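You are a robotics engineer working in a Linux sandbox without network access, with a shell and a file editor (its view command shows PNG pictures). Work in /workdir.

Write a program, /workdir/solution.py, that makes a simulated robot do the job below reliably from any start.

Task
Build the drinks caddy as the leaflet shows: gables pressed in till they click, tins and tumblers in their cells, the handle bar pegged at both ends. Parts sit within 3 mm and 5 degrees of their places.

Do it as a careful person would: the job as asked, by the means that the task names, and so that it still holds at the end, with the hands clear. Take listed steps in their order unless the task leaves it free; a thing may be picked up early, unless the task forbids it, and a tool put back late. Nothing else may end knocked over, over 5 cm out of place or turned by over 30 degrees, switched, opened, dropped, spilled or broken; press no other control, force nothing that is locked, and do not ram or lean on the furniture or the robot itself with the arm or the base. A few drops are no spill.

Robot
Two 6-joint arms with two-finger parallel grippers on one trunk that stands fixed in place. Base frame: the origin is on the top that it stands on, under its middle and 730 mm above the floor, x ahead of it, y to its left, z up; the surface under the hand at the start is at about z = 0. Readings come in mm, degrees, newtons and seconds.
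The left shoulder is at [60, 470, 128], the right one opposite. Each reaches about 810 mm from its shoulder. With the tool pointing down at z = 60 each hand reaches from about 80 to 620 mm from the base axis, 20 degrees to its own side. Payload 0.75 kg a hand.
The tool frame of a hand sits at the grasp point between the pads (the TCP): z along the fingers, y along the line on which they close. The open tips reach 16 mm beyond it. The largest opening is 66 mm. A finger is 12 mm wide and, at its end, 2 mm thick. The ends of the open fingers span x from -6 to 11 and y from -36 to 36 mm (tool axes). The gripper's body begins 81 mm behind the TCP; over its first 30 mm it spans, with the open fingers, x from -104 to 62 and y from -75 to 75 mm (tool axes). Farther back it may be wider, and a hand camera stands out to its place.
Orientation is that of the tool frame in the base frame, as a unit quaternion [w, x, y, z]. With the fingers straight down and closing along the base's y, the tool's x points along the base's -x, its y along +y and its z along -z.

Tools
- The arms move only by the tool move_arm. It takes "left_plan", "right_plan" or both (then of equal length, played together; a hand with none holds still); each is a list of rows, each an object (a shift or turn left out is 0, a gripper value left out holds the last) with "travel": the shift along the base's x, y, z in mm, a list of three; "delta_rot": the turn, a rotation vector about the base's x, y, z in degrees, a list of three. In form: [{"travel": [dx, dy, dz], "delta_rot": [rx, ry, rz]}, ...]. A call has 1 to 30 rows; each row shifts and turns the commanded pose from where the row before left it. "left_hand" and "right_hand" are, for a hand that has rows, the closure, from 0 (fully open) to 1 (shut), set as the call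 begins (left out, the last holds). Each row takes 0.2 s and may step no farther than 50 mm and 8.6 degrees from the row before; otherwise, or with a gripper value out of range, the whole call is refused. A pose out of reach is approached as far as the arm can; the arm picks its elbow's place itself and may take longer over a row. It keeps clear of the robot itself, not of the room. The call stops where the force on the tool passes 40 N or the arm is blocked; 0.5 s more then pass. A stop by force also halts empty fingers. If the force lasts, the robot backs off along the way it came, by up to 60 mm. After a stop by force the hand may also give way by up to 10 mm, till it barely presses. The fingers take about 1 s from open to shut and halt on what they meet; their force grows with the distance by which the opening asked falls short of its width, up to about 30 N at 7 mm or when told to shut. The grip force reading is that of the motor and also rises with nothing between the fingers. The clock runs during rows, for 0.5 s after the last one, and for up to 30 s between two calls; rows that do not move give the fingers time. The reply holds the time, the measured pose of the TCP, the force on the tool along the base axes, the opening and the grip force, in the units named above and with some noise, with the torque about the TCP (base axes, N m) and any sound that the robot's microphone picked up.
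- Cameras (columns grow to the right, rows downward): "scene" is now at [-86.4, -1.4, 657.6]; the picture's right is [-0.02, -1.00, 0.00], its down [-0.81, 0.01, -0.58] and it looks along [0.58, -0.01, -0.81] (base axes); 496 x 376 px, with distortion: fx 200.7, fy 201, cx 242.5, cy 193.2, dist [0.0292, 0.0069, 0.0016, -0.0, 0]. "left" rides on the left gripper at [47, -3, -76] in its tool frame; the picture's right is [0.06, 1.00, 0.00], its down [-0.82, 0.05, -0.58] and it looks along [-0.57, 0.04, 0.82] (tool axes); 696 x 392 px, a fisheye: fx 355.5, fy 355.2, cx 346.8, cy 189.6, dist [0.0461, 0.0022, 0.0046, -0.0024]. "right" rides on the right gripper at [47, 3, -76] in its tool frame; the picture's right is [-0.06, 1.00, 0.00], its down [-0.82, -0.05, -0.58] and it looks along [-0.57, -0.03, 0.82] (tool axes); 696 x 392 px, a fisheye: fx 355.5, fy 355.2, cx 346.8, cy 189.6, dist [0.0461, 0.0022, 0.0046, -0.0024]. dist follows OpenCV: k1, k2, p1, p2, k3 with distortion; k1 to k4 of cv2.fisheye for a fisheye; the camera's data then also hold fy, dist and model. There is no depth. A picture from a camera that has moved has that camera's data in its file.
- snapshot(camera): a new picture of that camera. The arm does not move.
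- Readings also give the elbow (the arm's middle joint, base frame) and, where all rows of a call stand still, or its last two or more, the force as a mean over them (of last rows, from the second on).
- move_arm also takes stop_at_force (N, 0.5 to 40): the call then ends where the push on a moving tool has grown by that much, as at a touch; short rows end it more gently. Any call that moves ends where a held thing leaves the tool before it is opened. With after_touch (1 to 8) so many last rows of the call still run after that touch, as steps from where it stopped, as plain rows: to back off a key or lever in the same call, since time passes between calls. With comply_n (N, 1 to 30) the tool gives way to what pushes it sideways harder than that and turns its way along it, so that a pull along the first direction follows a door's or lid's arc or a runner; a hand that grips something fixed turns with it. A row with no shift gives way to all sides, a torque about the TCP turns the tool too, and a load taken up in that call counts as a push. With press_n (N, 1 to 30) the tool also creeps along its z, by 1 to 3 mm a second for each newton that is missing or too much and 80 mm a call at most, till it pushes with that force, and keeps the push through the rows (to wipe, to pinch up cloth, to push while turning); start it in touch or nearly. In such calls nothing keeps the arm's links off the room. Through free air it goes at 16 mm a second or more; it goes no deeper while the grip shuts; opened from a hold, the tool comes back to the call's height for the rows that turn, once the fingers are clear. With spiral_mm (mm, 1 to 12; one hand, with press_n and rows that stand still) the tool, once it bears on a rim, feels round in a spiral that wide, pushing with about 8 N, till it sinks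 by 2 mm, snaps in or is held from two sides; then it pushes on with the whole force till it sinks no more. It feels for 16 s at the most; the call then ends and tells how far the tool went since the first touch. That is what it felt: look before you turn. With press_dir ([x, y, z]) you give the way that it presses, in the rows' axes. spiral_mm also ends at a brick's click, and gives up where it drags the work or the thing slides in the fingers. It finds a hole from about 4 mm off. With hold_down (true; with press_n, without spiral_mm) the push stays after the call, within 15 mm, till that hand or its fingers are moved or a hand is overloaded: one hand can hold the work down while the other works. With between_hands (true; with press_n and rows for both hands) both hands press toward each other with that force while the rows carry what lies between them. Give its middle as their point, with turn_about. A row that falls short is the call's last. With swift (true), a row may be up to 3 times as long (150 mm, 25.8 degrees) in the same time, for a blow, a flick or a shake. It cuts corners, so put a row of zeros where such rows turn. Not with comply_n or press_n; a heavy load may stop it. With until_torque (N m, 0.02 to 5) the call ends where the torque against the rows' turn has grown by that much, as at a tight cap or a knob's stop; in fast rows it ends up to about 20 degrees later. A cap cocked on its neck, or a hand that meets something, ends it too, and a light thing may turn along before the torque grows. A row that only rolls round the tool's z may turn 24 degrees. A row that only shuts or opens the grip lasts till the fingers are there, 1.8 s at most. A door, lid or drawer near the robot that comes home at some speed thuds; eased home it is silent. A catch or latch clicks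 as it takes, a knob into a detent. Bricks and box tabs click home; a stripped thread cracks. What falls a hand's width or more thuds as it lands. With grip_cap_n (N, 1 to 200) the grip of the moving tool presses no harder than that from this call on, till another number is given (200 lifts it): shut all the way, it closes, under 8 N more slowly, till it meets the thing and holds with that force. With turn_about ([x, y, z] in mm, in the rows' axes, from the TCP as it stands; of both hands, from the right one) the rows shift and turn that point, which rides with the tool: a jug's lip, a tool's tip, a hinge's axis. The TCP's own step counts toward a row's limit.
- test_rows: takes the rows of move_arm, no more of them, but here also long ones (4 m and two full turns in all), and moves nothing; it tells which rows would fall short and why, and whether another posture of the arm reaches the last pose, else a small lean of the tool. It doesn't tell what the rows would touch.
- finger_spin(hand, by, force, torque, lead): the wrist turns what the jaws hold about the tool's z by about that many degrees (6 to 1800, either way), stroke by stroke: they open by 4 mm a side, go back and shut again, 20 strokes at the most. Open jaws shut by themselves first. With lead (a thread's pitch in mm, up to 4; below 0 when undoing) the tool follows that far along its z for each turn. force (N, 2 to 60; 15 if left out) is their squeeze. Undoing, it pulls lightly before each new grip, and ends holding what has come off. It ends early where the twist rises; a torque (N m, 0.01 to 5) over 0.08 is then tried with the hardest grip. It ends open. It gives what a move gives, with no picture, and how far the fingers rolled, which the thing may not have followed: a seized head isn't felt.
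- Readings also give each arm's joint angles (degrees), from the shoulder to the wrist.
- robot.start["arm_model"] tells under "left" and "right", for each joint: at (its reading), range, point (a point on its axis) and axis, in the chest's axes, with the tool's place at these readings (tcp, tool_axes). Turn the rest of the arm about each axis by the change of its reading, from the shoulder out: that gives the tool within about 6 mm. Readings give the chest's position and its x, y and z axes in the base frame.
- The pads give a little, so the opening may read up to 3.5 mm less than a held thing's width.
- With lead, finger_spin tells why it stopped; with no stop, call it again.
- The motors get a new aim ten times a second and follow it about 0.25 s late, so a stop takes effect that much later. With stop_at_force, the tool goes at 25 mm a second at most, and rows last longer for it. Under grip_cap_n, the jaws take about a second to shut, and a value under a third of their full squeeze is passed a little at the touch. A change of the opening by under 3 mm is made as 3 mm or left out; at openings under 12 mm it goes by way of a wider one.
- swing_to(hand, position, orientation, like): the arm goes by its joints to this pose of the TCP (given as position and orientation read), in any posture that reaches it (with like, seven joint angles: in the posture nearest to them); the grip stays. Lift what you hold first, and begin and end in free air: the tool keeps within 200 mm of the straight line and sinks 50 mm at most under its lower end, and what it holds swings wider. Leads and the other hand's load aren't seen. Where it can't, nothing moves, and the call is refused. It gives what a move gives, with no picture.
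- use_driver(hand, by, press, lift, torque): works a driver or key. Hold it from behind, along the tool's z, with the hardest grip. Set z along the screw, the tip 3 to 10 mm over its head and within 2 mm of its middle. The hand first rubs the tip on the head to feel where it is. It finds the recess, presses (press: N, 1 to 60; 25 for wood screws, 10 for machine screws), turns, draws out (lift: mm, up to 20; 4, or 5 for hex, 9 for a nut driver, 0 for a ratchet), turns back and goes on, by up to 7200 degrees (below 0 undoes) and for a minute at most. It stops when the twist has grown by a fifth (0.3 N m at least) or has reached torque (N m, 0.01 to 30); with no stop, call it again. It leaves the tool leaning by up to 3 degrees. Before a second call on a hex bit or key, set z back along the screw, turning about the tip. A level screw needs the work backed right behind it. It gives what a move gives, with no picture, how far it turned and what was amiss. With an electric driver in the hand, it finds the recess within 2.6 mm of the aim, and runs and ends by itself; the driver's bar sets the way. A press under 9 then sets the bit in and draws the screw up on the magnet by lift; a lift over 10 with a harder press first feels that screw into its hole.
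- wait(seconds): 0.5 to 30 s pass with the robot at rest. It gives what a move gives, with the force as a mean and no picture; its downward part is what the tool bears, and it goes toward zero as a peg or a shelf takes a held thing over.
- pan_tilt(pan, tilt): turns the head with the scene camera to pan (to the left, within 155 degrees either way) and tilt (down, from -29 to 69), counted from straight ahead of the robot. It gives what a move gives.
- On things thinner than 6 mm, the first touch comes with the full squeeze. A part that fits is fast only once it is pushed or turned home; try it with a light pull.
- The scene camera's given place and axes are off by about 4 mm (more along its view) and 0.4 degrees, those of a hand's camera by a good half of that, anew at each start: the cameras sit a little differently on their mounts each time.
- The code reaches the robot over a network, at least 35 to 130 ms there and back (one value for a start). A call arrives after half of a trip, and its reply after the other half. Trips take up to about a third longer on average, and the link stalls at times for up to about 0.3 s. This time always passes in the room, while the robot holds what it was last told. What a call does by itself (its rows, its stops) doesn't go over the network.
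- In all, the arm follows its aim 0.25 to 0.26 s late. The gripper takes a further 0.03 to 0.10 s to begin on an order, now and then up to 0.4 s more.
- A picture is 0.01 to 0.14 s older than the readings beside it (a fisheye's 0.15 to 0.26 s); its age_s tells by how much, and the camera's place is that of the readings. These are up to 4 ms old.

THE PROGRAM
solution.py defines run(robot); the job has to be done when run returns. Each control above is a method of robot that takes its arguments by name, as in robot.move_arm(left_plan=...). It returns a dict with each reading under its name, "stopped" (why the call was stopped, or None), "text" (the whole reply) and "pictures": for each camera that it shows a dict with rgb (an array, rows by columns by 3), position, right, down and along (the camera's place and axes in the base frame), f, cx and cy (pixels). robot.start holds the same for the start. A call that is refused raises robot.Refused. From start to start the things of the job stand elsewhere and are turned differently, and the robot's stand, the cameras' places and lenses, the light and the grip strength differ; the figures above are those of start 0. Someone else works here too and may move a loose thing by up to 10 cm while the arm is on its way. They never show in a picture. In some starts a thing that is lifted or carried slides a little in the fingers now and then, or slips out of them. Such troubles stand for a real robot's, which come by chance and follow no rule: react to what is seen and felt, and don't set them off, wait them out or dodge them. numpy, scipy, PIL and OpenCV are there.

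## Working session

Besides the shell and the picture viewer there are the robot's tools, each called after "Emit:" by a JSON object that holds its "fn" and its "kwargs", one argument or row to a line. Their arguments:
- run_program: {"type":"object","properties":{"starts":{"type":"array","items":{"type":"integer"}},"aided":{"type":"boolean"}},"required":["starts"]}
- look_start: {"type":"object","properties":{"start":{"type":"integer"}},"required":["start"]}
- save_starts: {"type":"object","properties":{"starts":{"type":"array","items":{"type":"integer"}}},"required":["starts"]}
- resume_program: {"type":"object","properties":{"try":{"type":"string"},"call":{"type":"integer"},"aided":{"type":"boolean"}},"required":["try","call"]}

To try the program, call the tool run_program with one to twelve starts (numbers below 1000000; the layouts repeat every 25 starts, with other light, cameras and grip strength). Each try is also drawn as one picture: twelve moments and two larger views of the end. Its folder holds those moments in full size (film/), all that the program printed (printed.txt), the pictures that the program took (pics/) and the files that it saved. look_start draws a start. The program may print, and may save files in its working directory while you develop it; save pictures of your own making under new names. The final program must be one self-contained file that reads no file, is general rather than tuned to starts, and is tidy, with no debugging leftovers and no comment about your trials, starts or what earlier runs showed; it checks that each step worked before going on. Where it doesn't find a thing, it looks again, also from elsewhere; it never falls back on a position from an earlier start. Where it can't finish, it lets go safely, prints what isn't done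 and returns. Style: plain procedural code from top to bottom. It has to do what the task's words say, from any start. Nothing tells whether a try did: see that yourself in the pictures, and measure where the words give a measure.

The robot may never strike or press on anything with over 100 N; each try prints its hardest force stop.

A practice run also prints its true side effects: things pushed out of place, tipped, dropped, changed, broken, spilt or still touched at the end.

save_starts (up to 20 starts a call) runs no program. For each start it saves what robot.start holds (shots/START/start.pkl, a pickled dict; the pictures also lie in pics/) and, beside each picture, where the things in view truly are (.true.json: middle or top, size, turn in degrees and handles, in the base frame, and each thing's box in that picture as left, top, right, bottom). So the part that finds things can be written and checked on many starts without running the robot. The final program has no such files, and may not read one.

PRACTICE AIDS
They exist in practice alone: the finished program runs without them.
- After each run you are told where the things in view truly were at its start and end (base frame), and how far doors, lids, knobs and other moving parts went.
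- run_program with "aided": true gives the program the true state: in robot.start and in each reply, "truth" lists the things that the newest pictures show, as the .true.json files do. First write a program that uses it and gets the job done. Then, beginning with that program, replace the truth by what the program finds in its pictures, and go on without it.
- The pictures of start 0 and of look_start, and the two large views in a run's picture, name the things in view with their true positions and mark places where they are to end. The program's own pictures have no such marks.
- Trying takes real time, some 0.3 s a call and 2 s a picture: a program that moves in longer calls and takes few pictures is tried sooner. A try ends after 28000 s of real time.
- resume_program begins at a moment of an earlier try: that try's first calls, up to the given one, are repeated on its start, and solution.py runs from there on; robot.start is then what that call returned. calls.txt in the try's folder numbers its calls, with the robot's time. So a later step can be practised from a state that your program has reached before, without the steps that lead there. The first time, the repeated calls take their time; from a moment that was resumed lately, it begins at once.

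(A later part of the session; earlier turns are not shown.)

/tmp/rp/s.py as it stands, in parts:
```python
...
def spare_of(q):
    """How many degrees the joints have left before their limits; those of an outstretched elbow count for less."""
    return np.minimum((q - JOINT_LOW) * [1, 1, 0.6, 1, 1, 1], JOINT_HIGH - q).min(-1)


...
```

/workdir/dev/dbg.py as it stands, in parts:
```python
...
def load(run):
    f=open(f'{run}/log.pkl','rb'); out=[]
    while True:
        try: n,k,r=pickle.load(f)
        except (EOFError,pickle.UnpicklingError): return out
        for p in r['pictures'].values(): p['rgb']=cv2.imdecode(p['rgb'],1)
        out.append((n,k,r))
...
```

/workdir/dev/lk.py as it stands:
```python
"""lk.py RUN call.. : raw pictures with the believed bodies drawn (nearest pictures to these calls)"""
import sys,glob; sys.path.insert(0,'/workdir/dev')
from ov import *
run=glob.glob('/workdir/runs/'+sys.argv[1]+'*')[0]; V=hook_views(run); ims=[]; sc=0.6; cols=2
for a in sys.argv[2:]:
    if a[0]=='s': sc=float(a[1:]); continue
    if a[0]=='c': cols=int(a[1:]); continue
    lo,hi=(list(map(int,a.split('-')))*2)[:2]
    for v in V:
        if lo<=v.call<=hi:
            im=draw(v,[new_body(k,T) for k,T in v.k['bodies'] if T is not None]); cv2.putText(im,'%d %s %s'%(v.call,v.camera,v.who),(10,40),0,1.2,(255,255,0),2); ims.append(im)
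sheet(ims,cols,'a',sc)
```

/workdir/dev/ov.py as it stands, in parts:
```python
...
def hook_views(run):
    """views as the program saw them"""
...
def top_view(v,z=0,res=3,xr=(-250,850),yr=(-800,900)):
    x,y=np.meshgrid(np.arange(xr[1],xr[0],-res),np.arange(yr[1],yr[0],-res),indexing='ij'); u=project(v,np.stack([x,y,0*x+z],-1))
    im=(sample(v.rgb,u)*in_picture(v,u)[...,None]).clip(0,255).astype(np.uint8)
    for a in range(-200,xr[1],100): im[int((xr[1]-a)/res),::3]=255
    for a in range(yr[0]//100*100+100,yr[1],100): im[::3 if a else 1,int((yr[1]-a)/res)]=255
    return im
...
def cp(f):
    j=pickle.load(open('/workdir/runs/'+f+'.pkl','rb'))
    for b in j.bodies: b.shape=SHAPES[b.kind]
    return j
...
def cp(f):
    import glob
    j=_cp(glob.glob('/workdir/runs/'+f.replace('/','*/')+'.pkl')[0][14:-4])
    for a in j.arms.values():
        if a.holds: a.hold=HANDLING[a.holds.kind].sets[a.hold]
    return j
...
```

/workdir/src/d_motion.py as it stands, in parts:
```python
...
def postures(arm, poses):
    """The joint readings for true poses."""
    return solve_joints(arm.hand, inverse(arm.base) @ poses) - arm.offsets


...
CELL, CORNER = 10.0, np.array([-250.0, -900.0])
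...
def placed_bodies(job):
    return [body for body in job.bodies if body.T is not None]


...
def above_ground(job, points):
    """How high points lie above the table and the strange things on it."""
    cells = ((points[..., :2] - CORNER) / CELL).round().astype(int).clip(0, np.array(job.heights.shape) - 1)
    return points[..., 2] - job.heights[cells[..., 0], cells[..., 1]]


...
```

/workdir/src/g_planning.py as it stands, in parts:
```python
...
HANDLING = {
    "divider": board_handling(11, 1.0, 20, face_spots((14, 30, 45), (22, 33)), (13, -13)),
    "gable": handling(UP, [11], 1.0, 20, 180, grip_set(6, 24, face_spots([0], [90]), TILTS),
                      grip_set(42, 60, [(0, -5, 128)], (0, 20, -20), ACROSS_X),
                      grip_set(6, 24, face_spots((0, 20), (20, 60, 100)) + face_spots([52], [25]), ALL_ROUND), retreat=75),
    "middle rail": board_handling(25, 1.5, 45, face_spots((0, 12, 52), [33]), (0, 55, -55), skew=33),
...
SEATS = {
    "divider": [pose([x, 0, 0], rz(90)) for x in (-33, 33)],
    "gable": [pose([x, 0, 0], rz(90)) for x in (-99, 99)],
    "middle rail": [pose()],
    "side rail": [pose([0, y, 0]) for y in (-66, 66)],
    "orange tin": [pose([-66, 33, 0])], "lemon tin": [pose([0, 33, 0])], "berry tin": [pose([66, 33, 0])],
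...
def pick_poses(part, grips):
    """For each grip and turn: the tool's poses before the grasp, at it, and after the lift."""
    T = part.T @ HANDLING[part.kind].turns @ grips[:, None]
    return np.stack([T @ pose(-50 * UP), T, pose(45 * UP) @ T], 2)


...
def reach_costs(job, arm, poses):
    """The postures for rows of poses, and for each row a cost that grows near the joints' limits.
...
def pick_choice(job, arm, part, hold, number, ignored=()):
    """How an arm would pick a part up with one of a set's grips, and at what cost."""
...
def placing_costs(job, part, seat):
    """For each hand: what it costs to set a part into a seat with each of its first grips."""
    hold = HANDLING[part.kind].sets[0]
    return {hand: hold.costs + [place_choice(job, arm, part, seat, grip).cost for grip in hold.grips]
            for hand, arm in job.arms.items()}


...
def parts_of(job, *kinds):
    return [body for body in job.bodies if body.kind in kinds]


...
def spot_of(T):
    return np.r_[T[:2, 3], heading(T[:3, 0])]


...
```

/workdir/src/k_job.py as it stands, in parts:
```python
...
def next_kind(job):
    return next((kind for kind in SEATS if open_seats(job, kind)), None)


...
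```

```bash
cd /workdir && sed -n 60,100p dev/ov.py | cut -c1-220; cat dev/hook.py | cut -c1-230; sed -n 50,90p src/e_looking.py; sed -n 150,195p src/e_looking.py
```

```text
def hook_views(run):
    """views as the program saw them"""
    L=load(run); out=[]
    for i,(n,k,r) in enumerate(L):
        if n=='note' and 'screens' in k:
            h,P=list(L[i-1][2]['pictures'].items())[0]; scr=[]
            for g in HANDS: scr+=arm_bodies(Record(hand=g,q=k['qs'][g],offsets=0,base=k.get('bases',{}).get(g,np.eye(4)),opening=k['op'][g]))[:2 if g==h else 9]
            v=new_view(h,P,k['T'],scr); v.raw=P; v.rgb=v.rgb*(k['gain'] if np.ndim(k['gain']) else 1); v.k=k; v.who=k['who']; v.call=sum(1 for x in L[1:i] if x[0]!='note'); out.append(v)
    return out
def top_view(v,z=0,res=3,xr=(-250,850),yr=(-800,900)):
    x,y=np.meshgrid(np.arange(xr[1],xr[0],-res),np.arange(yr[1],yr[0],-res),indexing='ij'); u=project(v,np.stack([x,y,0*x+z],-1))
    im=(sample(v.rgb,u)*in_picture(v,u)[...,None]).clip(0,255).astype(np.uint8)
    for a in range(-200,xr[1],100): im[int((xr[1]-a)/res),::3]=255
    for a in range(yr[0]//100*100+100,yr[1],100): im[::3 if a else 1,int((yr[1]-a)/res)]=255
    return im
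def truth_job(s):
    S,B=shot(s); job=new_job(Record(start=S)); B=list(B)
    for b in job.bodies:
        if b.base is None:
            m=[x for x in B if x.kind==b.kind]
            if m: b.T=m[0].T; B=[x for x in B if x is not m[0]]
    for b in job.bodies:
        if b.base is not None: b.T=b.base.T@b.seat
    scr=[b for a in job.arms.values() for b in arm_bodies(a)]
    v=new_view('scene',S['pictures']['scene'],given_pose(S['pictures']['scene']),scr+[new_body('post',np.eye(4),POST)]); g=table_gains(v,placed_bodies(job)); v.rgb*=1 if g is None else g
    map_room(job,[v]); job.walls=np.array([750,max(590,job.walls[1]),900]); job.view=v; job.margin=15
    return job
def cp(f):
    j=pickle.load(open('/workdir/runs/'+f+'.pkl','rb'))
    for b in j.bodies: b.shape=SHAPES[b.kind]
    return j
_cp=cp
def cp(f):
    import glob
    j=_cp(glob.glob('/workdir/runs/'+f.replace('/','*/')+'.pkl')[0][14:-4])
    for a in j.arms.values():
        if a.holds: a.hold=HANDLING[a.holds.kind].sets[a.hold]
    return j
def why(job,arm,q,points=None):
    points=hand_points(arm.opening,arm.holds,arm.grip) if points is None else points
    r=[(round(clearance(NOWHERE,arm,[q],points,[b]),1),b.kind) for b in obstacles(job,arm)]+[(round(clearance(job,arm,[q],points,[]),1),'room')]
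import sys; sys.path.insert(0,'/workdir/dev')
import dbg,time,traceback,pickle
cv2.setNumThreads(1)
DBG=Record(n=0,job=None,t=0)
def P(*a):
    with open('log.txt','a') as f: print('[%d %.0f]'%(DBG.job.robot.n,DBG.t),*a,file=f)
def show(view,res,scale=2,gain=1.15):
    im=cv2.resize((view.rgb*gain).clip(0,255).astype(np.uint8),None,fx=scale,fy=scale,interpolation=cv2.INTER_CUBIC)
    for m in res.marks:
        if m.view is view:
            for u,h in zip(project(view,m.points),m.hits):
                cv2.circle(im,tuple(int(c) for c in np.round(((u+.5)*scale-.5)*16)),14,(0,255,255) if h else (255,0,255),-1,cv2.LINE_AA,4)
    return im[::-1,::-1].copy() if view.fisheye else im
def logged(f):
    def g(views,bodies,scene,freedoms,*a,**k):
        DBG.depth+=1
        try: r=f(views,bodies,scene,freedoms,*a,**k)
        finally: DBG.depth-=1
        fr=sys._getframe(1); who=fr.f_code.co_name
        if who=='refine': who=fr.f_back.f_code.co_name
        if DBG.depth or who in('find_standing','find_in_views','check_seats'): return r
        DBG.n+=1; os.makedirs('fits',exist_ok=True)
        for i,v in enumerate(views): cv2.imwrite('fits/%03d_%d_%s.jpg'%(DBG.n,i,who),show(v,r)[...,::-1],[cv2.IMWRITE_JPEG_QUALITY,80])
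        for i,v in enumerate(views):
            u=project(v,apply(bodies[-1].T,bodies[-1].shape.marks).mean(0)); np.save('fits/%03d_%d_%s.npy'%(DBG.n,i,who),2*(np.array(v.rgb.shape[1::-1])-u if v.fisheye else u))
        P('fit',DBG.n,who,' '.join('%s:%d'%(b.kind[:2],100*support(r,b)) for b in (bodies if len(bodies)<4 else [b for b in bodies if not getattr(b,'done',0) and b.kind!='floor']))+' all:%d'%(100*support(r,*bodies)),'err %.1f'%np.
        return r
    return g
DBG.depth=0; fit=logged(fit); fit_widely=logged(fit_widely)
_fiv=find_in_views
def find_in_views(job,part,views,spot):
    r=_fiv(job,part,views,spot); P('patch',spot.round(),part.kind,r and (part.T[:3,3].round(),part.T[:3,2].round(2)))
    if r: T=part.T; refine(job,part,views,0.5); part.T=T
    else:
        DBG.n+=1
        for i,v in enumerate(views): cv2.imwrite('fits/%03d_%d_miss.jpg'%(DBG.n,i),show(v,Record(marks=[]))[...,::-1])
    return r
_put=put_in
def put_in(job,kind):
    P('====',kind)
    try: _put(job,kind)
    except Trouble as t:
        P('TROUBLE',kind,t,[f.name for f in traceback.extract_tb(t.__traceback__)][2:6]); checkpoint(job); raise
    P('after',spot_of(job.floor.T).round()); checkpoint(job)
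_ho=hand_over
def hand_over(job,giver,placing):
    P('handover from',giver.hand,{h:round(c.min()) if c.min()<1e3 else None for h,c in placing.items()}); return _ho(job,giver,placing)
_mc=move_caddy
def move_caddy(job):
    a=spot_of(job.floor.T).round(); _mc(job); P('move_caddy',a,spot_of(job.floor.T).round())
_fr=feel_round
def feel_round(job,arm):
    P('SPIRAL'); _fr(job,arm)
_watch=watch
def watch(job,arm,seat):
    v=look(job,'scene'); f=job.floor.T; r=refine(job,job.floor,[v],4); g=group_of(job,job.floor)
    P('HEAD %.2f %d'%(support(r,*g),sum(len(m.hits) for m in r.marks)),gap(f,job.floor.T).round()[[0,1,5]]); put_group(job,job.floor,f)
    return _watch(job,arm,seat)
_nt=next_transfer
def next_transfer(job,kind):
    t=time.process_time(); p=_nt(job,kind); P('plan',p and (p.arm.hand,round(p.cost)),'%.1fs'%(time.process_time()-t)); return p
_take=take_reading
def take_reading(job,r):
    DBG.t=r['t']
    if r['stopped']: P('STOP',r['stopped'][:150])
    for k in r:
        if not (k.startswith(("left","right","chest","head pan")) or "joints allow" in k or k.startswith("stop") or k in ('t','stopped','text','pictures','truth')): P('KEY',k,r[k])
    for l in r['text'].split('\n'):
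        if 'click' in l or 'thud' in l: P('TEXT',l[:200])
    return _take(job,r)
_look=look
def look(job,camera):
    v=_look(job,camera)
    job.robot.note(T=v.T,screens=[(b.kind,b.T) for b in v.screens],qs={h:a.q+a.offsets for h,a in job.arms.items()},bases={h:a.base for h,a in job.arms.items()},op={h:a.opening for h,a in job.arms.items()},gain=np.median(job.gains
    return v
_new_job=new_job
def new_job(robot):
    DBG.job=_new_job(dbg.Log(robot)); return DBG.job
def checkpoint(job):
    robot=job.robot; job.robot=None
    shapes={id(s):k for k,s in SHAPES.items()}
    for b in job.bodies: b.shape=None
    keep={h:a.hold for h,a in job.arms.items()}
    for a in job.arms.values(): a.hold=[h is a.hold for h in HANDLING[a.holds.kind].sets].index(True) if a.holds else None
    fp=job.failed_picks; job.failed_picks=[]; pl=getattr(job,'plan',None); job.plan=pl and Record(part=pl.part,seat=pl.seat)
    pickle.dump(job,open('cp_%d.pkl'%(robot.n+DBG.off),'wb')); job.robot=robot; job.failed_picks=fp; job.plan=pl
    for h,a in job.arms.items(): a.hold=keep[h]
    for b in job.bodies: b.shape=SHAPES[b.kind]
    P('checkpoint',robot.n+DBG.off)
DBG.off=0
def start_job(robot):
    if robot.start['t']>0:
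        f=open('/workdir/dev/resume.txt').read().strip(); DBG.off=int(f.split('cp_')[1][:-4])
        log=dbg.Log(robot); job=DBG.job=pickle.load(open(f,'rb')); job.robot=log; job.seats['peg']=SEATS['peg']; upgrade(job)
        for b in job.bodies: b.shape=SHAPES[b.kind]
        for a in job.arms.values(): a.hold=HANDLING[a.holds.kind].sets[a.hold] if a.holds else None
        return job
    job=new_job(robot); prepare(job); P('walls',job.walls,[(b.kind[:6],None if b.T is None else b.T[:3,3].round()) for b in job.bodies if b.base is None])
    for h,a in job.arms.items(): P(h,a.offsets,gap(np.eye(4),a.mount),a.lag)
    checkpoint(job)
    return job
def rel(job,part,seat):
    T=inverse(goal(job,part,seat))@part.T; return np.r_[T[:3,3],turn_vector(T[:3,:3])].round(1)
_advance=advance
def advance(job,arm,seat,short,pace,free=False):
    r=_advance(job,arm,seat,short,pace,free); P('  at',short,rel(job,arm.holds,seat),arm.force); DBG.seat=seat; return r
_bear=bear_on
def bear_on(job,arm,q,force):
    r=_bear(job,arm,q,force); P('  bear',force,rel(job,arm.holds,DBG.seat),arm.force); return r
_mh=measure_hold
def measure_hold(job,arm,doubt):
    g=arm.grip; f=job.floor.T; r=_mh(job,arm,doubt); P('  held moved',gap(g,arm.grip).round(1),'floor',gap(f,job.floor.T).round(1)[:3],true_state(job,arm.holds)); return r
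_grasp=grasp
def grasp(job,arm,part,hold,grip):
    P('grasp',part.kind,arm.hand,hold.width,(part.T[:3,3]).round(1),'lean %.0f'%lean(part.T),'tool',(part.T@grip)[:3,2]); g=_grasp(job,arm,part,hold,grip); P('  got',gap(grip,g).round(1),arm.opening); return g
def true_state(job,part):
    th=job.robot.last.get('truth')
    if not th: return ''
    if isinstance(th,dict): th=th.get('things') or sum(th.values(),[])
    c=apply(part.T,(part.shape.low+part.shape.high)/2); t=min(th,key=lambda t:norm(c-t['centre']))
    return 'TRUE %s %s tilt %s believed %s'%(t['name'],t['centre'],t['tilt'],c.round(1))
_cs=check_seats
def check_seats(job,parts,views):
    try: _cs(job,parts,views)
    finally:
        if parts and job.floor.T is not None: P('seats',[(b.kind[:3],b.T is not None and (inverse(job.floor.T)@b.T-b.seat)[:3,3].round(1).tolist()) for b in parts])

def upgrade(job):
    for k,v in dict(stand=job.floor.T,clicked=False,empty_spots=[]).items(): vars(job).setdefault(k,v)
    for b in job.bodies: vars(b).setdefault('came_from',None)
def make_way(job, arm, poses):
    """Parks the other arm if it would be near this one at those poses."""
    other = job.arms[OTHER[arm.hand]]
    points = hand_points(FULL_OPENING, arm.holds, arm.grip)
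    if not other.holds and clearance(NOWHERE, arm, postures(arm, np.array(poses)), points, arm_bodies(other)) < 30:
        park(job, other)


def reach(job, arm, target, **options):
    """Takes the tool to a pose, with the other arm out of the way."""
    make_way(job, arm, [target])
    try:
        travel(job, arm, target, **options)
    except NoWay:
        park(job, job.arms[OTHER[arm.hand]])
        travel(job, arm, target, winding=True, **options)


def free_viewpoints(job, arm, choices, cost, avoided=()):
    """Those of some viewpoints at which an arm is clear of all things, the cheapest first."""
    points, bodies = hand_points(FULL_OPENING), fixed_obstacles(job, []) + list(avoided)
    return (choice for choice in sorted(choices, key=cost) if clearance(job, arm, [choice.q], points, bodies) >= job.margin)


def look_from(job, arm, choices, go_there=reach):
    """A picture from the first of some viewpoints that an arm gets to."""
    for choice in itertools.islice(choices, 4):
        with contextlib.suppress(NoWay):
            if norm(gap(tool(arm), choice.T)) > 8 or arm.opening < FULL_OPENING - 3:
                go_there(job, arm, choice.T, **closure(arm, FULL_OPENING))
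            return look(job, arm.hand)
    raise NoWay(f"the {arm.hand} camera finds no place to look from")


def effort(arm, q):
    return np.abs(q - arm.q).max()


# ---------------------------------------------------------------- calibrating
#
# The motors read each joint with a constant error, and each arm's base and camera sit a little off
                                    ftol=1e-4, max_nfev=12).x
    residuals(job.calibration)


def head_sight(job, near):
    """Where, near some pose, the head camera sees the caddy's floor, and how well."""
    floor = new_body("floor", near)
    result = fit([look(job, "scene")], [floor], [floor], [freedom([3, 3, 0.1, 0.1, 0.1, 1.5], [floor])], (5, 3, 3))
    return floor.T, support(result, floor)


def calibrate(job):
    """Calibrates both arms; what the head camera has found is then moved as the floor's place was."""
    sights, surveyed = [], job.floor.T
    before, shown = head_sight(job, surveyed)
    solve_calibration(job, sights)
    for arm in job.arms.values():
        choices = viewpoints(job, arm, job.floor.T[:3, 3], (35, 50, 65, 80), (240, 300, 360))
        visited, taken, parked = [], 0, arm_bodies(job.arms[OTHER[arm.hand]])
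        while taken < 7 and len(visited) < 12:
            def cost(choice):
                if not visited:
                    return effort(arm, choice.q) + 3 * abs(choice.dip - 60)
                novelty = min(norm((choice.q - q) * [2, 1, 1, 1, 1, 0.5]) for q in visited)
                return 0.25 * effort(arm, choice.q) - novelty
            try:
                view = look_from(job, arm, free_viewpoints(job, arm, choices, cost, parked))
            except NoWay:
                break
            visited.append(arm.q)
            tips = sight_fingertips(arm, view) if taken < 2 else None
            sight = sight_floor(job, arm, view, rough=taken < 3)
            if sight:
                sights += [sight, tips] if tips else [sight]
                taken += 1
                solve_calibration(job, sights)
        if taken < 4:
            raise Trouble(f"the {arm.hand} camera does not see the caddy's floor")
        park(job, arm)
    after, shown_after = head_sight(job, surveyed)
    if shown_after < 0.6 * shown or norm(gap(before, after)) > 3:
        raise Trouble("the caddy's floor has been moved")
    job.head_error = pose(gap(surveyed, job.floor.T)[:3]) @ job.head_error
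    for body in placed_bodies(job):
        if body is not job.floor:
            body.T = shifted(body.T, gap(surveyed, job.floor.T)[:3])
```

```bash
cd /workdir && ls runs/039_start112/*.pkl | tail -8; cat > /tmp/t1.py <<'E'
exec(open('/workdir/dev/ov.py').read())
import glob
f=sorted(glob.glob('/workdir/runs/039_start112/cp_*.pkl'),key=lambda s:int(s.split('cp_')[1][:-4]))
for x in f[-9:]:
    j=cp('039_start112/'+x.split('/')[-1][:-4]); bar=parts_of(j,'bar')[0]
    print(x[-10:],None if bar.T is None else spot_of(bar.T).round(), next_kind(j))
    if bar.T is not None and next_kind(j)=='bar': job=j
bar=parts_of(job,'bar')[0]; print(spot_of(job.floor.T),job.walls,[(b.kind,b.T[:2,3].round()) for b in placed_bodies(job) if b.base is None])
for arm in job.arms.values():
    for s,hold in enumerate(HANDLING['bar'].sets):
        rc=reach_costs(job,arm,pick_poses(bar,hold.grips))[1]
        print(arm.hand,s,rc.min(1).round(),[round(min(999,pick_choice(job,arm,bar,hold,n).cost)) for n in range(len(hold.grips))])
print(placing_costs(job,bar,SEATS['bar'][0]))
E
python /tmp/t1.py
```

```text
runs/039_start112/cp_574.pkl
runs/039_start112/cp_578.pkl
runs/039_start112/cp_582.pkl
runs/039_start112/cp_585.pkl
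runs/039_start112/cp_589.pkl
runs/039_start112/cp_592.pkl
runs/039_start112/cp_84.pkl
runs/039_start112/log.pkl
cp_530.pkl [485.  81. -87.] tumbler
cp_533.pkl [485.  81. -87.] tumbler
cp_568.pkl [485.  81. -87.] bar
cp_574.pkl None bar
cp_578.pkl None bar
cp_582.pkl None bar
cp_585.pkl None bar
cp_589.pkl None bar
cp_592.pkl None bar
[196.93  81.99  79.01] [760. 710. 900.] [('floor', array([197.,  82.])), ('plate rack', array([262., 330.])), ('rail rack', array([ 186., -163.])), ('bar', array([485.,  81.])), ('peg', array([238., -78.])), ('peg', array([ 391., -233.]))]
left 0 [inf inf inf] [999, 999, 999]
left 1 [inf inf inf inf inf inf inf inf inf inf inf inf inf inf inf inf inf inf inf inf inf] [999, 999, 999, 999, 999, 999, 999, 999, 999, 999, 999, 999, 999, 999, 999, 999, 999, 999, 999, 999, 999]
left 2 [inf inf inf inf inf inf inf inf inf inf inf inf inf inf] [999, 999, 999, 999, 999, 999, 999, 999, 999, 999, 999, 999, 999, 999]
right 0 [inf inf inf] [999, 999, 999]
right 1 [inf inf inf inf inf inf inf inf inf inf inf inf inf inf inf inf inf inf inf inf inf] [999, 999, 999, 999, 999, 999, 999, 999, 999, 999, 999, 999, 999, 999, 999, 999, 999, 999, 999, 999, 999]
right 2 [inf inf inf inf inf inf inf inf inf inf inf inf inf inf] [999, 999, 999, 999, 999, 999, 999, 999, 999, 999, 999, 999, 999, 999]
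{'left': array([13.71, 14.46, 18.51]), 'right': array([13.91, 13.68, 27.9 ])}
```

```bash
cd /workdir && W=170 ./pg 039_start111 peg "" 40 | tail -40
```

```text
650 plan ('right', 20) 3.3s
652 TROUBLE peg the peg is gone from its place ['pick_up', 'take', 'seize', 'confirm']
655 patch [303 -288 25] peg (([326., -294., 17]), ([0.43, -0.9 , 0.02]))
655 plan ('right', 18) 9.0s
659 grasp peg right 16 [310 -229.7 38.3] lean 0 tool [0 -0 -1]
676 TROUBLE peg the peg has slid in the fingers ['set_in', 'arrive']
690 at 20 [-0 0.4 19 -0 -0.1 -0.2] [4.4 11 3.4]
691 at -1.5 [0.5 -0.4 -0.3 0.1 -0 0 ] [0.9 5.3 13 ]
697 plan ('right', 279) 3.8s
701 grasp peg right 52 [325.6 -294.2 16.9] lean 90 tool [0.45 0.22 -0.87]
705 TROUBLE peg the fingers met something on their way to the peg ['pick_up', 'take', 'seize', 'grasp']
705 plan ('right', 274) 3.4s
709 grasp peg right 52 [330.5 -291 17.1] lean 89 tool [0.22 0.1 -0.97]
713 TROUBLE peg the fingers met something on their way to the peg ['pick_up', 'take', 'seize', 'grasp']
713 plan None 2.1s
713 TROUBLE peg no arm can get at the peg ['pick_up']
717 patch [331 -291 17] peg (([334., -292., 12]), ([0.23, -0.85, 0.47]))
717 plan ('right', 148) 2.7s
721 grasp peg right 16 [330.3 -287.3 8.2] lean 67 tool [-0.37 0.26 -0.89]
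725 TROUBLE peg the fingers met something on their way to the peg ['pick_up', 'take', 'seize', 'grasp']
 take(job, job.plan)
 arm.grip, arm.holds, arm.hold = seize(job, plan), part, plan.hold
 grip = inverse(plan.turn) @ grasp(job, arm, part, plan.hold, grip)
 File "solution.py", line 2581, in grasp
 P('grasp',part.kind,arm.hand,hold.width,(part.T[:3,3]).round(1),'lean %.0f'%lean(part.T),'tool',(part.T@grip)[:3,2]); g=_grasp(job,arm,part,hold,grip); P(' got',gap(grip
 File "solution.py", line 2043, in grasp
```

```bash
cd /workdir && cat src/f_finding.py; cat >> /tmp/t1.py <<'E'
h=job.heights
i0,j0=((bar.T[:2,3]-CORNER)/CELL).round().astype(int)
np.set_printoptions(linewidth=250)
print(h[i0-8:i0+9:2,j0-20:j0+21:2].astype(int))
V=hook_views('039_start112')
sv=[v for v in V if v.camera=='scene']
print([(v.call,v.who) for v in sv[:6]])
cv2.imwrite('v/a.png',cv2.resize(sv[0].rgb.clip(0,255).astype(np.uint8)[...,::-1],None,fx=1.6,fy=1.6))
E
python /tmp/t1.py | tail -11
```

```text
# ---------------------------------------------------------------- finding things

STANDING = ("floor", "plate rack", "rail rack", "bar", "tumbler", *LIDS)
SEARCHED = (([60, -560], [680, 760]), ([60, -280], [680, 760]))


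def map_room(job, views):
    """Finds the table's far edges, and how high any strange things on it may be."""
    ground = np.stack(np.meshgrid(*map(np.arange, job.heights.shape), [0], indexing="ij"), -1)[:, :, 0] * CELL
    ground[..., :2] += CORNER
    column = ground[:, :, None] + np.arange(0, 330, 15)[:, None] * UP
    bare, odd = np.zeros((2,) + column.shape[:3], bool)
    for view in views:
        hidden = ndimage.binary_dilation(expected_sight(view, placed_bodies(job)).colours != "table", iterations=5)
        table = likeness(cv2.GaussianBlur(view.rgb, (0, 0), 1), "table") > 0.35
        pixels = project(view, column)
        shown = in_picture(view, pixels, 2) & ((column - view.T[:3, 3]) @ view.T[:3, 2] > 150)
        bare |= shown & (sample(np.float32(table), pixels) > 0.5)
        odd |= shown & (sample(np.float32(~table & ~hidden), pixels) > 0.5)
    top = ndimage.binary_opening(bare[..., 0], iterations=2)
    xs, ys = ground[top.sum(1) > 20, 0, 0], ground[0, top.sum(0) > 20, 1]
    job.walls = np.array([xs.max(initial=600), ys.max(initial=560), -ys.min(initial=-560)])
    strange = ndimage.binary_opening(odd[..., 0] & ~bare[..., 0], iterations=2)
    inside = (ground[..., 0] > 0) & (ground[..., :2] @ WALL_WAYS.T < job.walls - 20).all(-1)
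    heights = np.minimum(15 * np.cumprod(~bare, axis=2).sum(2), 50 + 1.5 * CELL * ndimage.distance_transform_edt(strange))
    job.heights = ndimage.grey_dilation(heights * (strange & inside), size=3)


def rest_pose(body):
    return pose(-body.shape.low[2] * UP)


def put_group(job, body, T):
    """Sets a body to a pose; what it carries goes with it."""
    for part in group_of(job, body)[1:]:
        part.T = T @ part.seat
    body.T = T


def candidates(job, body, views, low, high, count=1):
    """Poses and merits at which a loose thing, standing as it should, may be."""
    group = group_of(job, body)
    parts = [new_body(part.kind, rest_pose(body) @ (np.eye(4) if part is body else part.seat), TELLING.get(part.kind))
             for part in sorted(group, key=lambda part: part.shape.colour == "wood")]
    heights = apply(parts[0].T, parts[0].shape.corners)[:, 2]
    known = [other for other in placed_bodies(job) if not among(other, group)]
    found = hunt(views, parts, [*low[:2], heights.min()], [*high[:2], heights.max()], known, count=count)
    return [(T @ rest_pose(body), merit) for T, merit in found
            if not any(kind == body.kind and norm(T[:2, 3] - spot) < 25 for kind, spot in job.empty_spots)]


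def mirrors_table(view, T):
    """Whether the side of a tumbler at that pose has the table's colour, as polished steel has."""
    side = T[:3, 3] + 20 * unit((view.T[:3, 3] - T[:3, 3]) * [1, 1, 0]) + np.arange(0, 50, 8)[:, None] * UP
    return likeness(sample(view.rgb, project(view, side)), "table").mean() > 0.5


def find_standing(job, body, view, low, high):
    """Looks in a picture for a loose thing that stands as it should; tells whether it was found."""
    group, found = group_of(job, body), []
    for T, merit in candidates(job, body, [view], low, high, count=8 if body.kind == "tumbler" else 4):
        if body is job.floor and body.last_seen is not None and norm(gap(T, body.last_seen)[3:]) > 90:
            T = T @ pose(R=rz(180))
        if merit > (0.1 if body.shape.colour == "wood" else 0.37) and (body.kind != "tumbler" or mirrors_table(view, T)):
            put_group(job, body, T)
            found.append((merit + support(refine(job, body, [view], 5), *group), [part.T for part in group]))
    best = max(found, key=lambda item: item[0], default=(0, None))
    for number, part in enumerate(group):
        part.T = best[1][number] if best[0] > 0.65 else None
    return body.T is not None


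def scene_view(job, pan, tilt=58):
    take_reading(job, job.robot.pan_tilt(pan=pan, tilt=tilt))
    take_reading(job, job.robot.wait(seconds=0.5))
    return look(job, "scene")


def survey(job):
    """Looks with the head camera for what stands on the table and is not yet known; returns the pictures."""
    for arm in job.arms.values():
        park(job, arm)
    views = [scene_view(job, pan) for pan in (40, -40, 0)][::-1]
    for body in job.bodies:
        if body.T is None and body.base is None and body.kind in STANDING:
            any(find_standing(job, body, view, *SEARCHED[body.kind in LIDS]) for view in views)
    return views
right 2 [inf inf inf inf inf inf inf inf inf inf inf inf inf inf] [999, 999, 999, 999, 999, 999, 999, 999, 999, 999, 999, 999, 999, 999]
{'left': array([13.71, 14.46, 18.51]), 'right': array([13.91, 13.68, 27.9 ])}
[[  0   0   0   0   0   0   0   0   0   0   0   0   0   0   0   0   0   0   0   0   0]
 [  0   0   0   0   0   0   0   0   0   0   0   0   0   0   0   0   0   0   0   0   0]
 [  0   0   0   0   0   0   0   0   0   0   0   0   0   0   0   0   0   0   0   0   0]
 [  0   0   0   0   0   0   0   0   0   0   0   0   0   0   0   0   0   0   0   0   0]
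 [  0   0   0   0   0   0   0   0   0   0   0   0   0   0   0   0   0   0   0   0   0]
 [  0   0   0   0   0   0   0   0   0   0   0   0   0   0   0   0   0   0   0   0   0]
 [  0   0   0   0  65   0   0   0   0   0   0   0   0   0   0   0   0   0   0   0   0]
 [  0  71  80  80  83  80  80  80  80  80  80  80  80  80  80  80  80  80  80  80  80]
 [ 65  92 110 110 111 110 110 110 110 110 110 110 110 110 110 110 110 110 110 110 110]]Traceback (most recent call last):
  File "/tmp/t1.py", line 18, in <module>
    V=hook_views('039_start112')
  File "<string>", line 62, in hook_views
  File "/workdir/dev/dbg.py", line 18, in load
    f=open(f'{run}/log.pkl','rb'); out=[]
FileNotFoundError: [Errno 2] No such file or directory: '039_start112/log.pkl'
```

View /workdir/v/a.png

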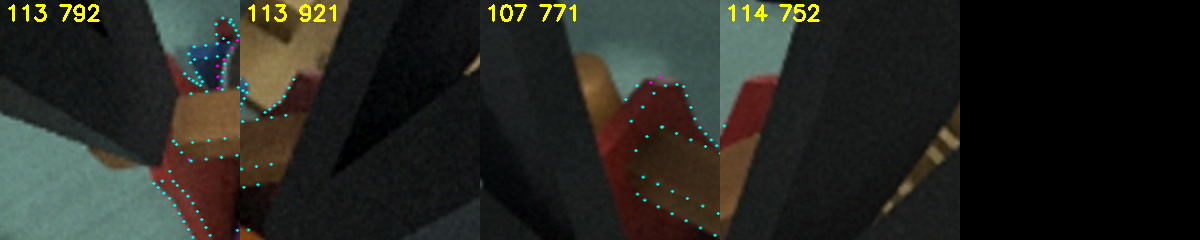

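```bash
cd /workdir && cat > /tmp/t1.py <<'E'
exec(open('/workdir/dev/ov.py').read())
job=cp('039_start112/cp_568'); bar=parts_of(job,'bar')[0]
print(bar.T.round(2))
j=cp('039_start112/cp_84'); print([(b.kind,None if b.T is None else b.T[:3,3].round()) for b in j.bodies if b.base is None])
for arm in job.arms.values():
    hold=HANDLING['bar'].sets[1]
    p=pick_poses(bar,hold.grips); paths=postures(arm,p); print(arm.hand,spare_of(paths).min(-1).max(1).round())
V=hook_views('runs/039_start112')
sv=[v for v in V if v.camera=='scene']
print([(v.call,v.who) for v in sv[:6]])
t=top_view(sv[2],xr=(0,800),yr=(-500,600),res=2)
hh=job.heights
x,y=np.meshgrid(np.arange(800,0,-2),np.arange(600,-500,-2),indexing='ij')
m=-above_ground(job,np.stack([x,y,0*x],-1))>0
t2=t.copy(); t2[m]=t2[m]//2+[120,0,0]
cv2.imwrite('v/a.png',np.hstack([t,t2])[...,::-1])
E
python /tmp/t1.py
```

```text
[[  0.05   1.    -0.   485.22]
 [ -1.     0.05   0.    80.83]
 [  0.     0.     1.     8.03]
 [  0.     0.     0.     1.  ]]
[('floor', array([314.,  87.,  13.])), ('plate rack', array([261., 328.,   2.])), ('rail rack', array([ 180., -166.,    1.])), ('bar', array([485.,  81.,   8.])), ('orange tin', array([434., 338.,  -0.])), ('lemon tin', array([401., 252.,  -0.])), ('berry tin', array([400., 574.,  -0.])), ('tumbler', array([ 338., -107.,   -0.])), ('tumbler', array([ 497., -199.,   -0.])), ('tumbler', array([ 582., -310.,    0.])), ('peg', array([238., -78.,  18.])), ('peg', array([ 391., -233.,   25.]))]
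left [ 5. 19. 19. 25. 25. 26. 26. 20. 28.  3. 31. 17. 31. 20. 19.  5. 28. 18. 31. 20. 31.]
right [ -9.  -9.  -9.  -9.  -9.   1.   0.  -9.  -9.  -9.   6.  -9.  13. -11.  -9.  -9.  -9.  -9.   5. -11.  12.]
[(5, 'scene_view'), (8, 'scene_view'), (11, 'scene_view'), (12, 'head_sight'), (43, 'head_sight'), (65, 'watch')]Traceback (most recent call last):
  File "/tmp/t1.py", line 11, in <module>
    t=top_view(sv[2],xr=(0,800),yr=(-500,600),res=2)
  File "<string>", line 72, in top_view
IndexError: index 500 is out of bounds for axis 0 with size 400
```

View /workdir/v/a.png

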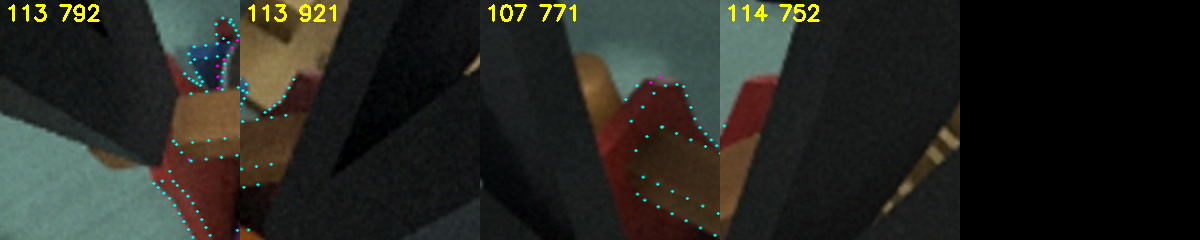

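```bash
cd /workdir && sed -i 's/t=top_view(sv\[2\],xr=(0,800),yr=(-500,600),res=2)/x,y=np.meshgrid(np.arange(800,0,-2),np.arange(600,-500,-2),indexing="ij"); u=project(sv[2],np.stack([x,y,0*x],-1)); t=(sample(sv[2].rgb,u)*in_picture(sv[2],u)[...,None]).clip(0,255).astype(np.uint8)/' /tmp/t1.py && python /tmp/t1.py | tail -1
```

```text
[(5, 'scene_view'), (8, 'scene_view'), (11, 'scene_view'), (12, 'head_sight'), (43, 'head_sight'), (65, 'watch')]
```

View /workdir/v/a.png

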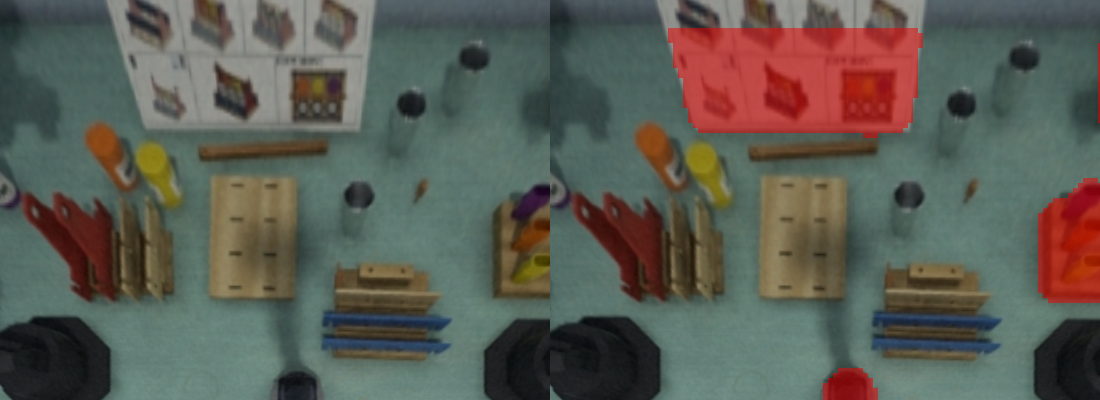

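```bash
cd /workdir && python - <<'E'
import json,glob
names={}
for s in range(25):
    th=json.load(open(f'shots/{s}/pics/000_scene.true.json'))['things']
    bar=[t for t in th if t['name']=='handle bar']
    o=[t for t in th if not any(k in t['name'] for k in('tin','tumbler','rail','gable','divider','peg','bar','floor'))]
    print(s,[(b['centre'][:2],b['yaw']) for b in bar],[(t['name'],t['centre'],t.get('size'),t.get('yaw'),t.get('tilt')) for t in o][:4]) if s in(0,1,2,12) else None
    for t in o: names.setdefault(t['name'],[]).append(t.get('size'))
for k,v in names.items(): print(k,len(v),v[0])
E
python dev/lk.py 039_start112 574 578 582 s0.55 c3
```

```text
0 [([425.0, -28.0], -117.0)] []
1 [([452.0, -31.0], -99.0)] []
2 [([407.0, 47.0], -89.0)] []
12 [([488.0, 68.0], 94.0)] []
```

View /workdir/v/a.png

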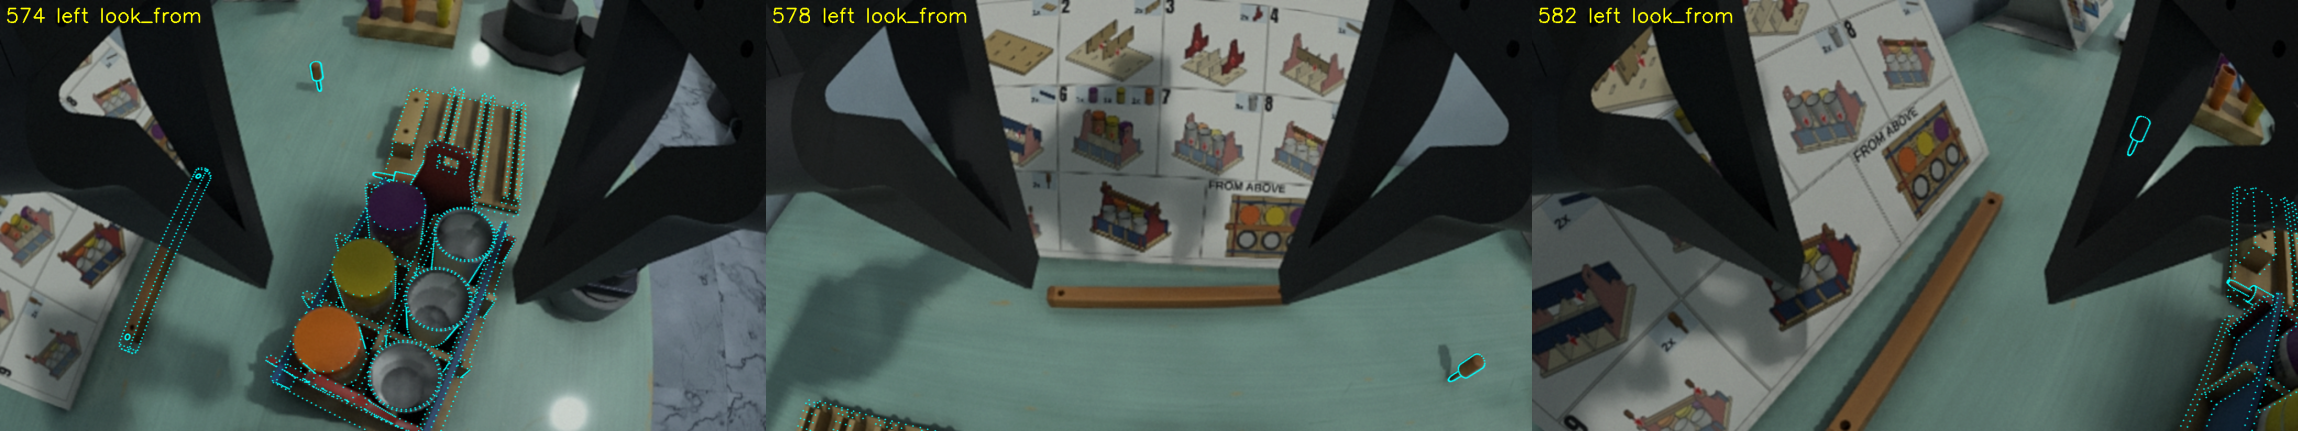

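```bash
cd /workdir && ./lg 039_start111 "/^\[69[7-9]/,/^\[725/p" 60 | grep -E "fit|grasp|STOP" | cut -c1-150; cat dev/fz.py | head -20
```

```text
"""crops of fit overlays round the marks of the named colour: fz.py RUN n.view:x,y ..."""
import sys,glob,cv2,numpy as np
sys.path.insert(0,'/workdir/dev'); from dbg import sheet
run=glob.glob('/workdir/runs/'+sys.argv[1]+'*')[0]; ims=[]; S=150; sc=1.0
for n in sys.argv[2:]:
    if n[0]=='s': sc=float(n[1:]); continue
    if n[0]=='w': S=int(n[1:]); continue
    for f in sorted(glob.glob(run+'/fits/%03d_*.jpg'%int(n.split('.')[0]))):
        if '.' in n and f.split('/')[-1].split('_')[1]!=n.split('.')[1]: continue
        im=cv2.imread(f)[...,::-1].copy()
        try: x,y=np.load(f[:-4]+'.npy').astype(int)
        except Exception: x,y=696,392
        x=int(np.clip(x,S,im.shape[1]-S)); y=int(np.clip(y,S,im.shape[0]-S))
        im=im[y-S:y+S,x-S:x+S].copy(); cv2.putText(im,f.split('/')[-1][:5],(5,20),0,0.7,(255,255,0),2); ims.append(im)
sheet(ims,min(4,len(ims)),'fs',sc)sed: -e expression #1, char 3: unknown command: '^'
```

```bash
cd /workdir && cat lg; awk '/^\[697 /,/^\[725 /' runs/039_start111/log.txt | grep -E "fit|grasp|STOP" | cut -c1-150; grep -n -i "peg" runs/039_start111/printed.txt | head -3; grep -h "peg" shots/11/pics/000_scene.true.json >/dev/null; python - <<'E'
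import json
for c in ('scene','right'):
  print([(t['centre'],t['yaw'],t['tilt']) for t in json.load(open(f'/workdir/shots/11/pics/000_{c}.true.json'))['things'] if 'peg' in t['name'] or t['name']=='middle rail'])
E
```

```text
#!/bin/bash
# lg RUN pattern-start [lines]
f=$(ls -d /workdir/runs/$1*|head -1)/log.txt
grep -v -E "joints allow|KEY stop|^ +[~^]+$" $f | sed -n "/$2/,\$p" | sed -e 's/  */ /g' -e 's/\.\([] ]\)/\1/g' -e 's/\[ /[/g' -e 's/array//g' | cut -c1-170 | head -n ${3:-30}
[697 1341] fit 167 confirm  all:79 err 1.1 firm 0.69
[699 1350] fit 168 confirm pe:61 all:61 err 0.4 firm 0.40
[701 1353] fit 169 confirm pe:73 all:73 err 0.4 firm 0.43
[701 1353] grasp peg right 52 [ 325.6 -294.2   16.9] lean 90 tool [ 0.45  0.22 -0.87]
[705 1360] TROUBLE peg the fingers met something on their way to the peg ['pick_up', 'take', 'seize', 'grasp']
[707 1367] fit 170 confirm pe:69 all:69 err 0.8 firm 0.41
[709 1370] fit 171 confirm pe:65 all:65 err 0.8 firm 0.50
[709 1370] grasp peg right 52 [ 330.5 -291.    17.1] lean 89 tool [ 0.22  0.1  -0.97]
[713 1377] TROUBLE peg the fingers met something on their way to the peg ['pick_up', 'take', 'seize', 'grasp']
[719 1400] fit 172 confirm pe:61 all:61 err 0.8 firm 0.31
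[721 1402] fit 173 confirm pe:57 all:57 err 0.8 firm 0.19
[721 1402] grasp peg right 16 [ 330.3 -287.3    8.2] lean 67 tool [-0.37  0.26 -0.89]
[725 1410] TROUBLE peg the fingers met something on their way to the peg ['pick_up', 'take', 'seize', 'grasp']
5:Trying again: the peg is gone from its place.
6:Trying again: the peg has slid in the fingers.
7:Trying again: the fingers met something on their way to the peg.
[([310.0, -232.0, 40.0], 125.0, 0), ([311.0, -284.0, 33.0], 66.0, 33), ([285.0, -286.0, 35.0], -55.0, 4)]
[([310.0, -232.0, 40.0], 125.0, 0), ([311.0, -284.0, 33.0], 66.0, 33), ([285.0, -286.0, 35.0], -55.0, 4)]
```

```bash
cd /workdir && python dev/fz.py 039_start111 168 169.0 170 171.0 172 173 w130 s1.0
```

```text
(no output)
```

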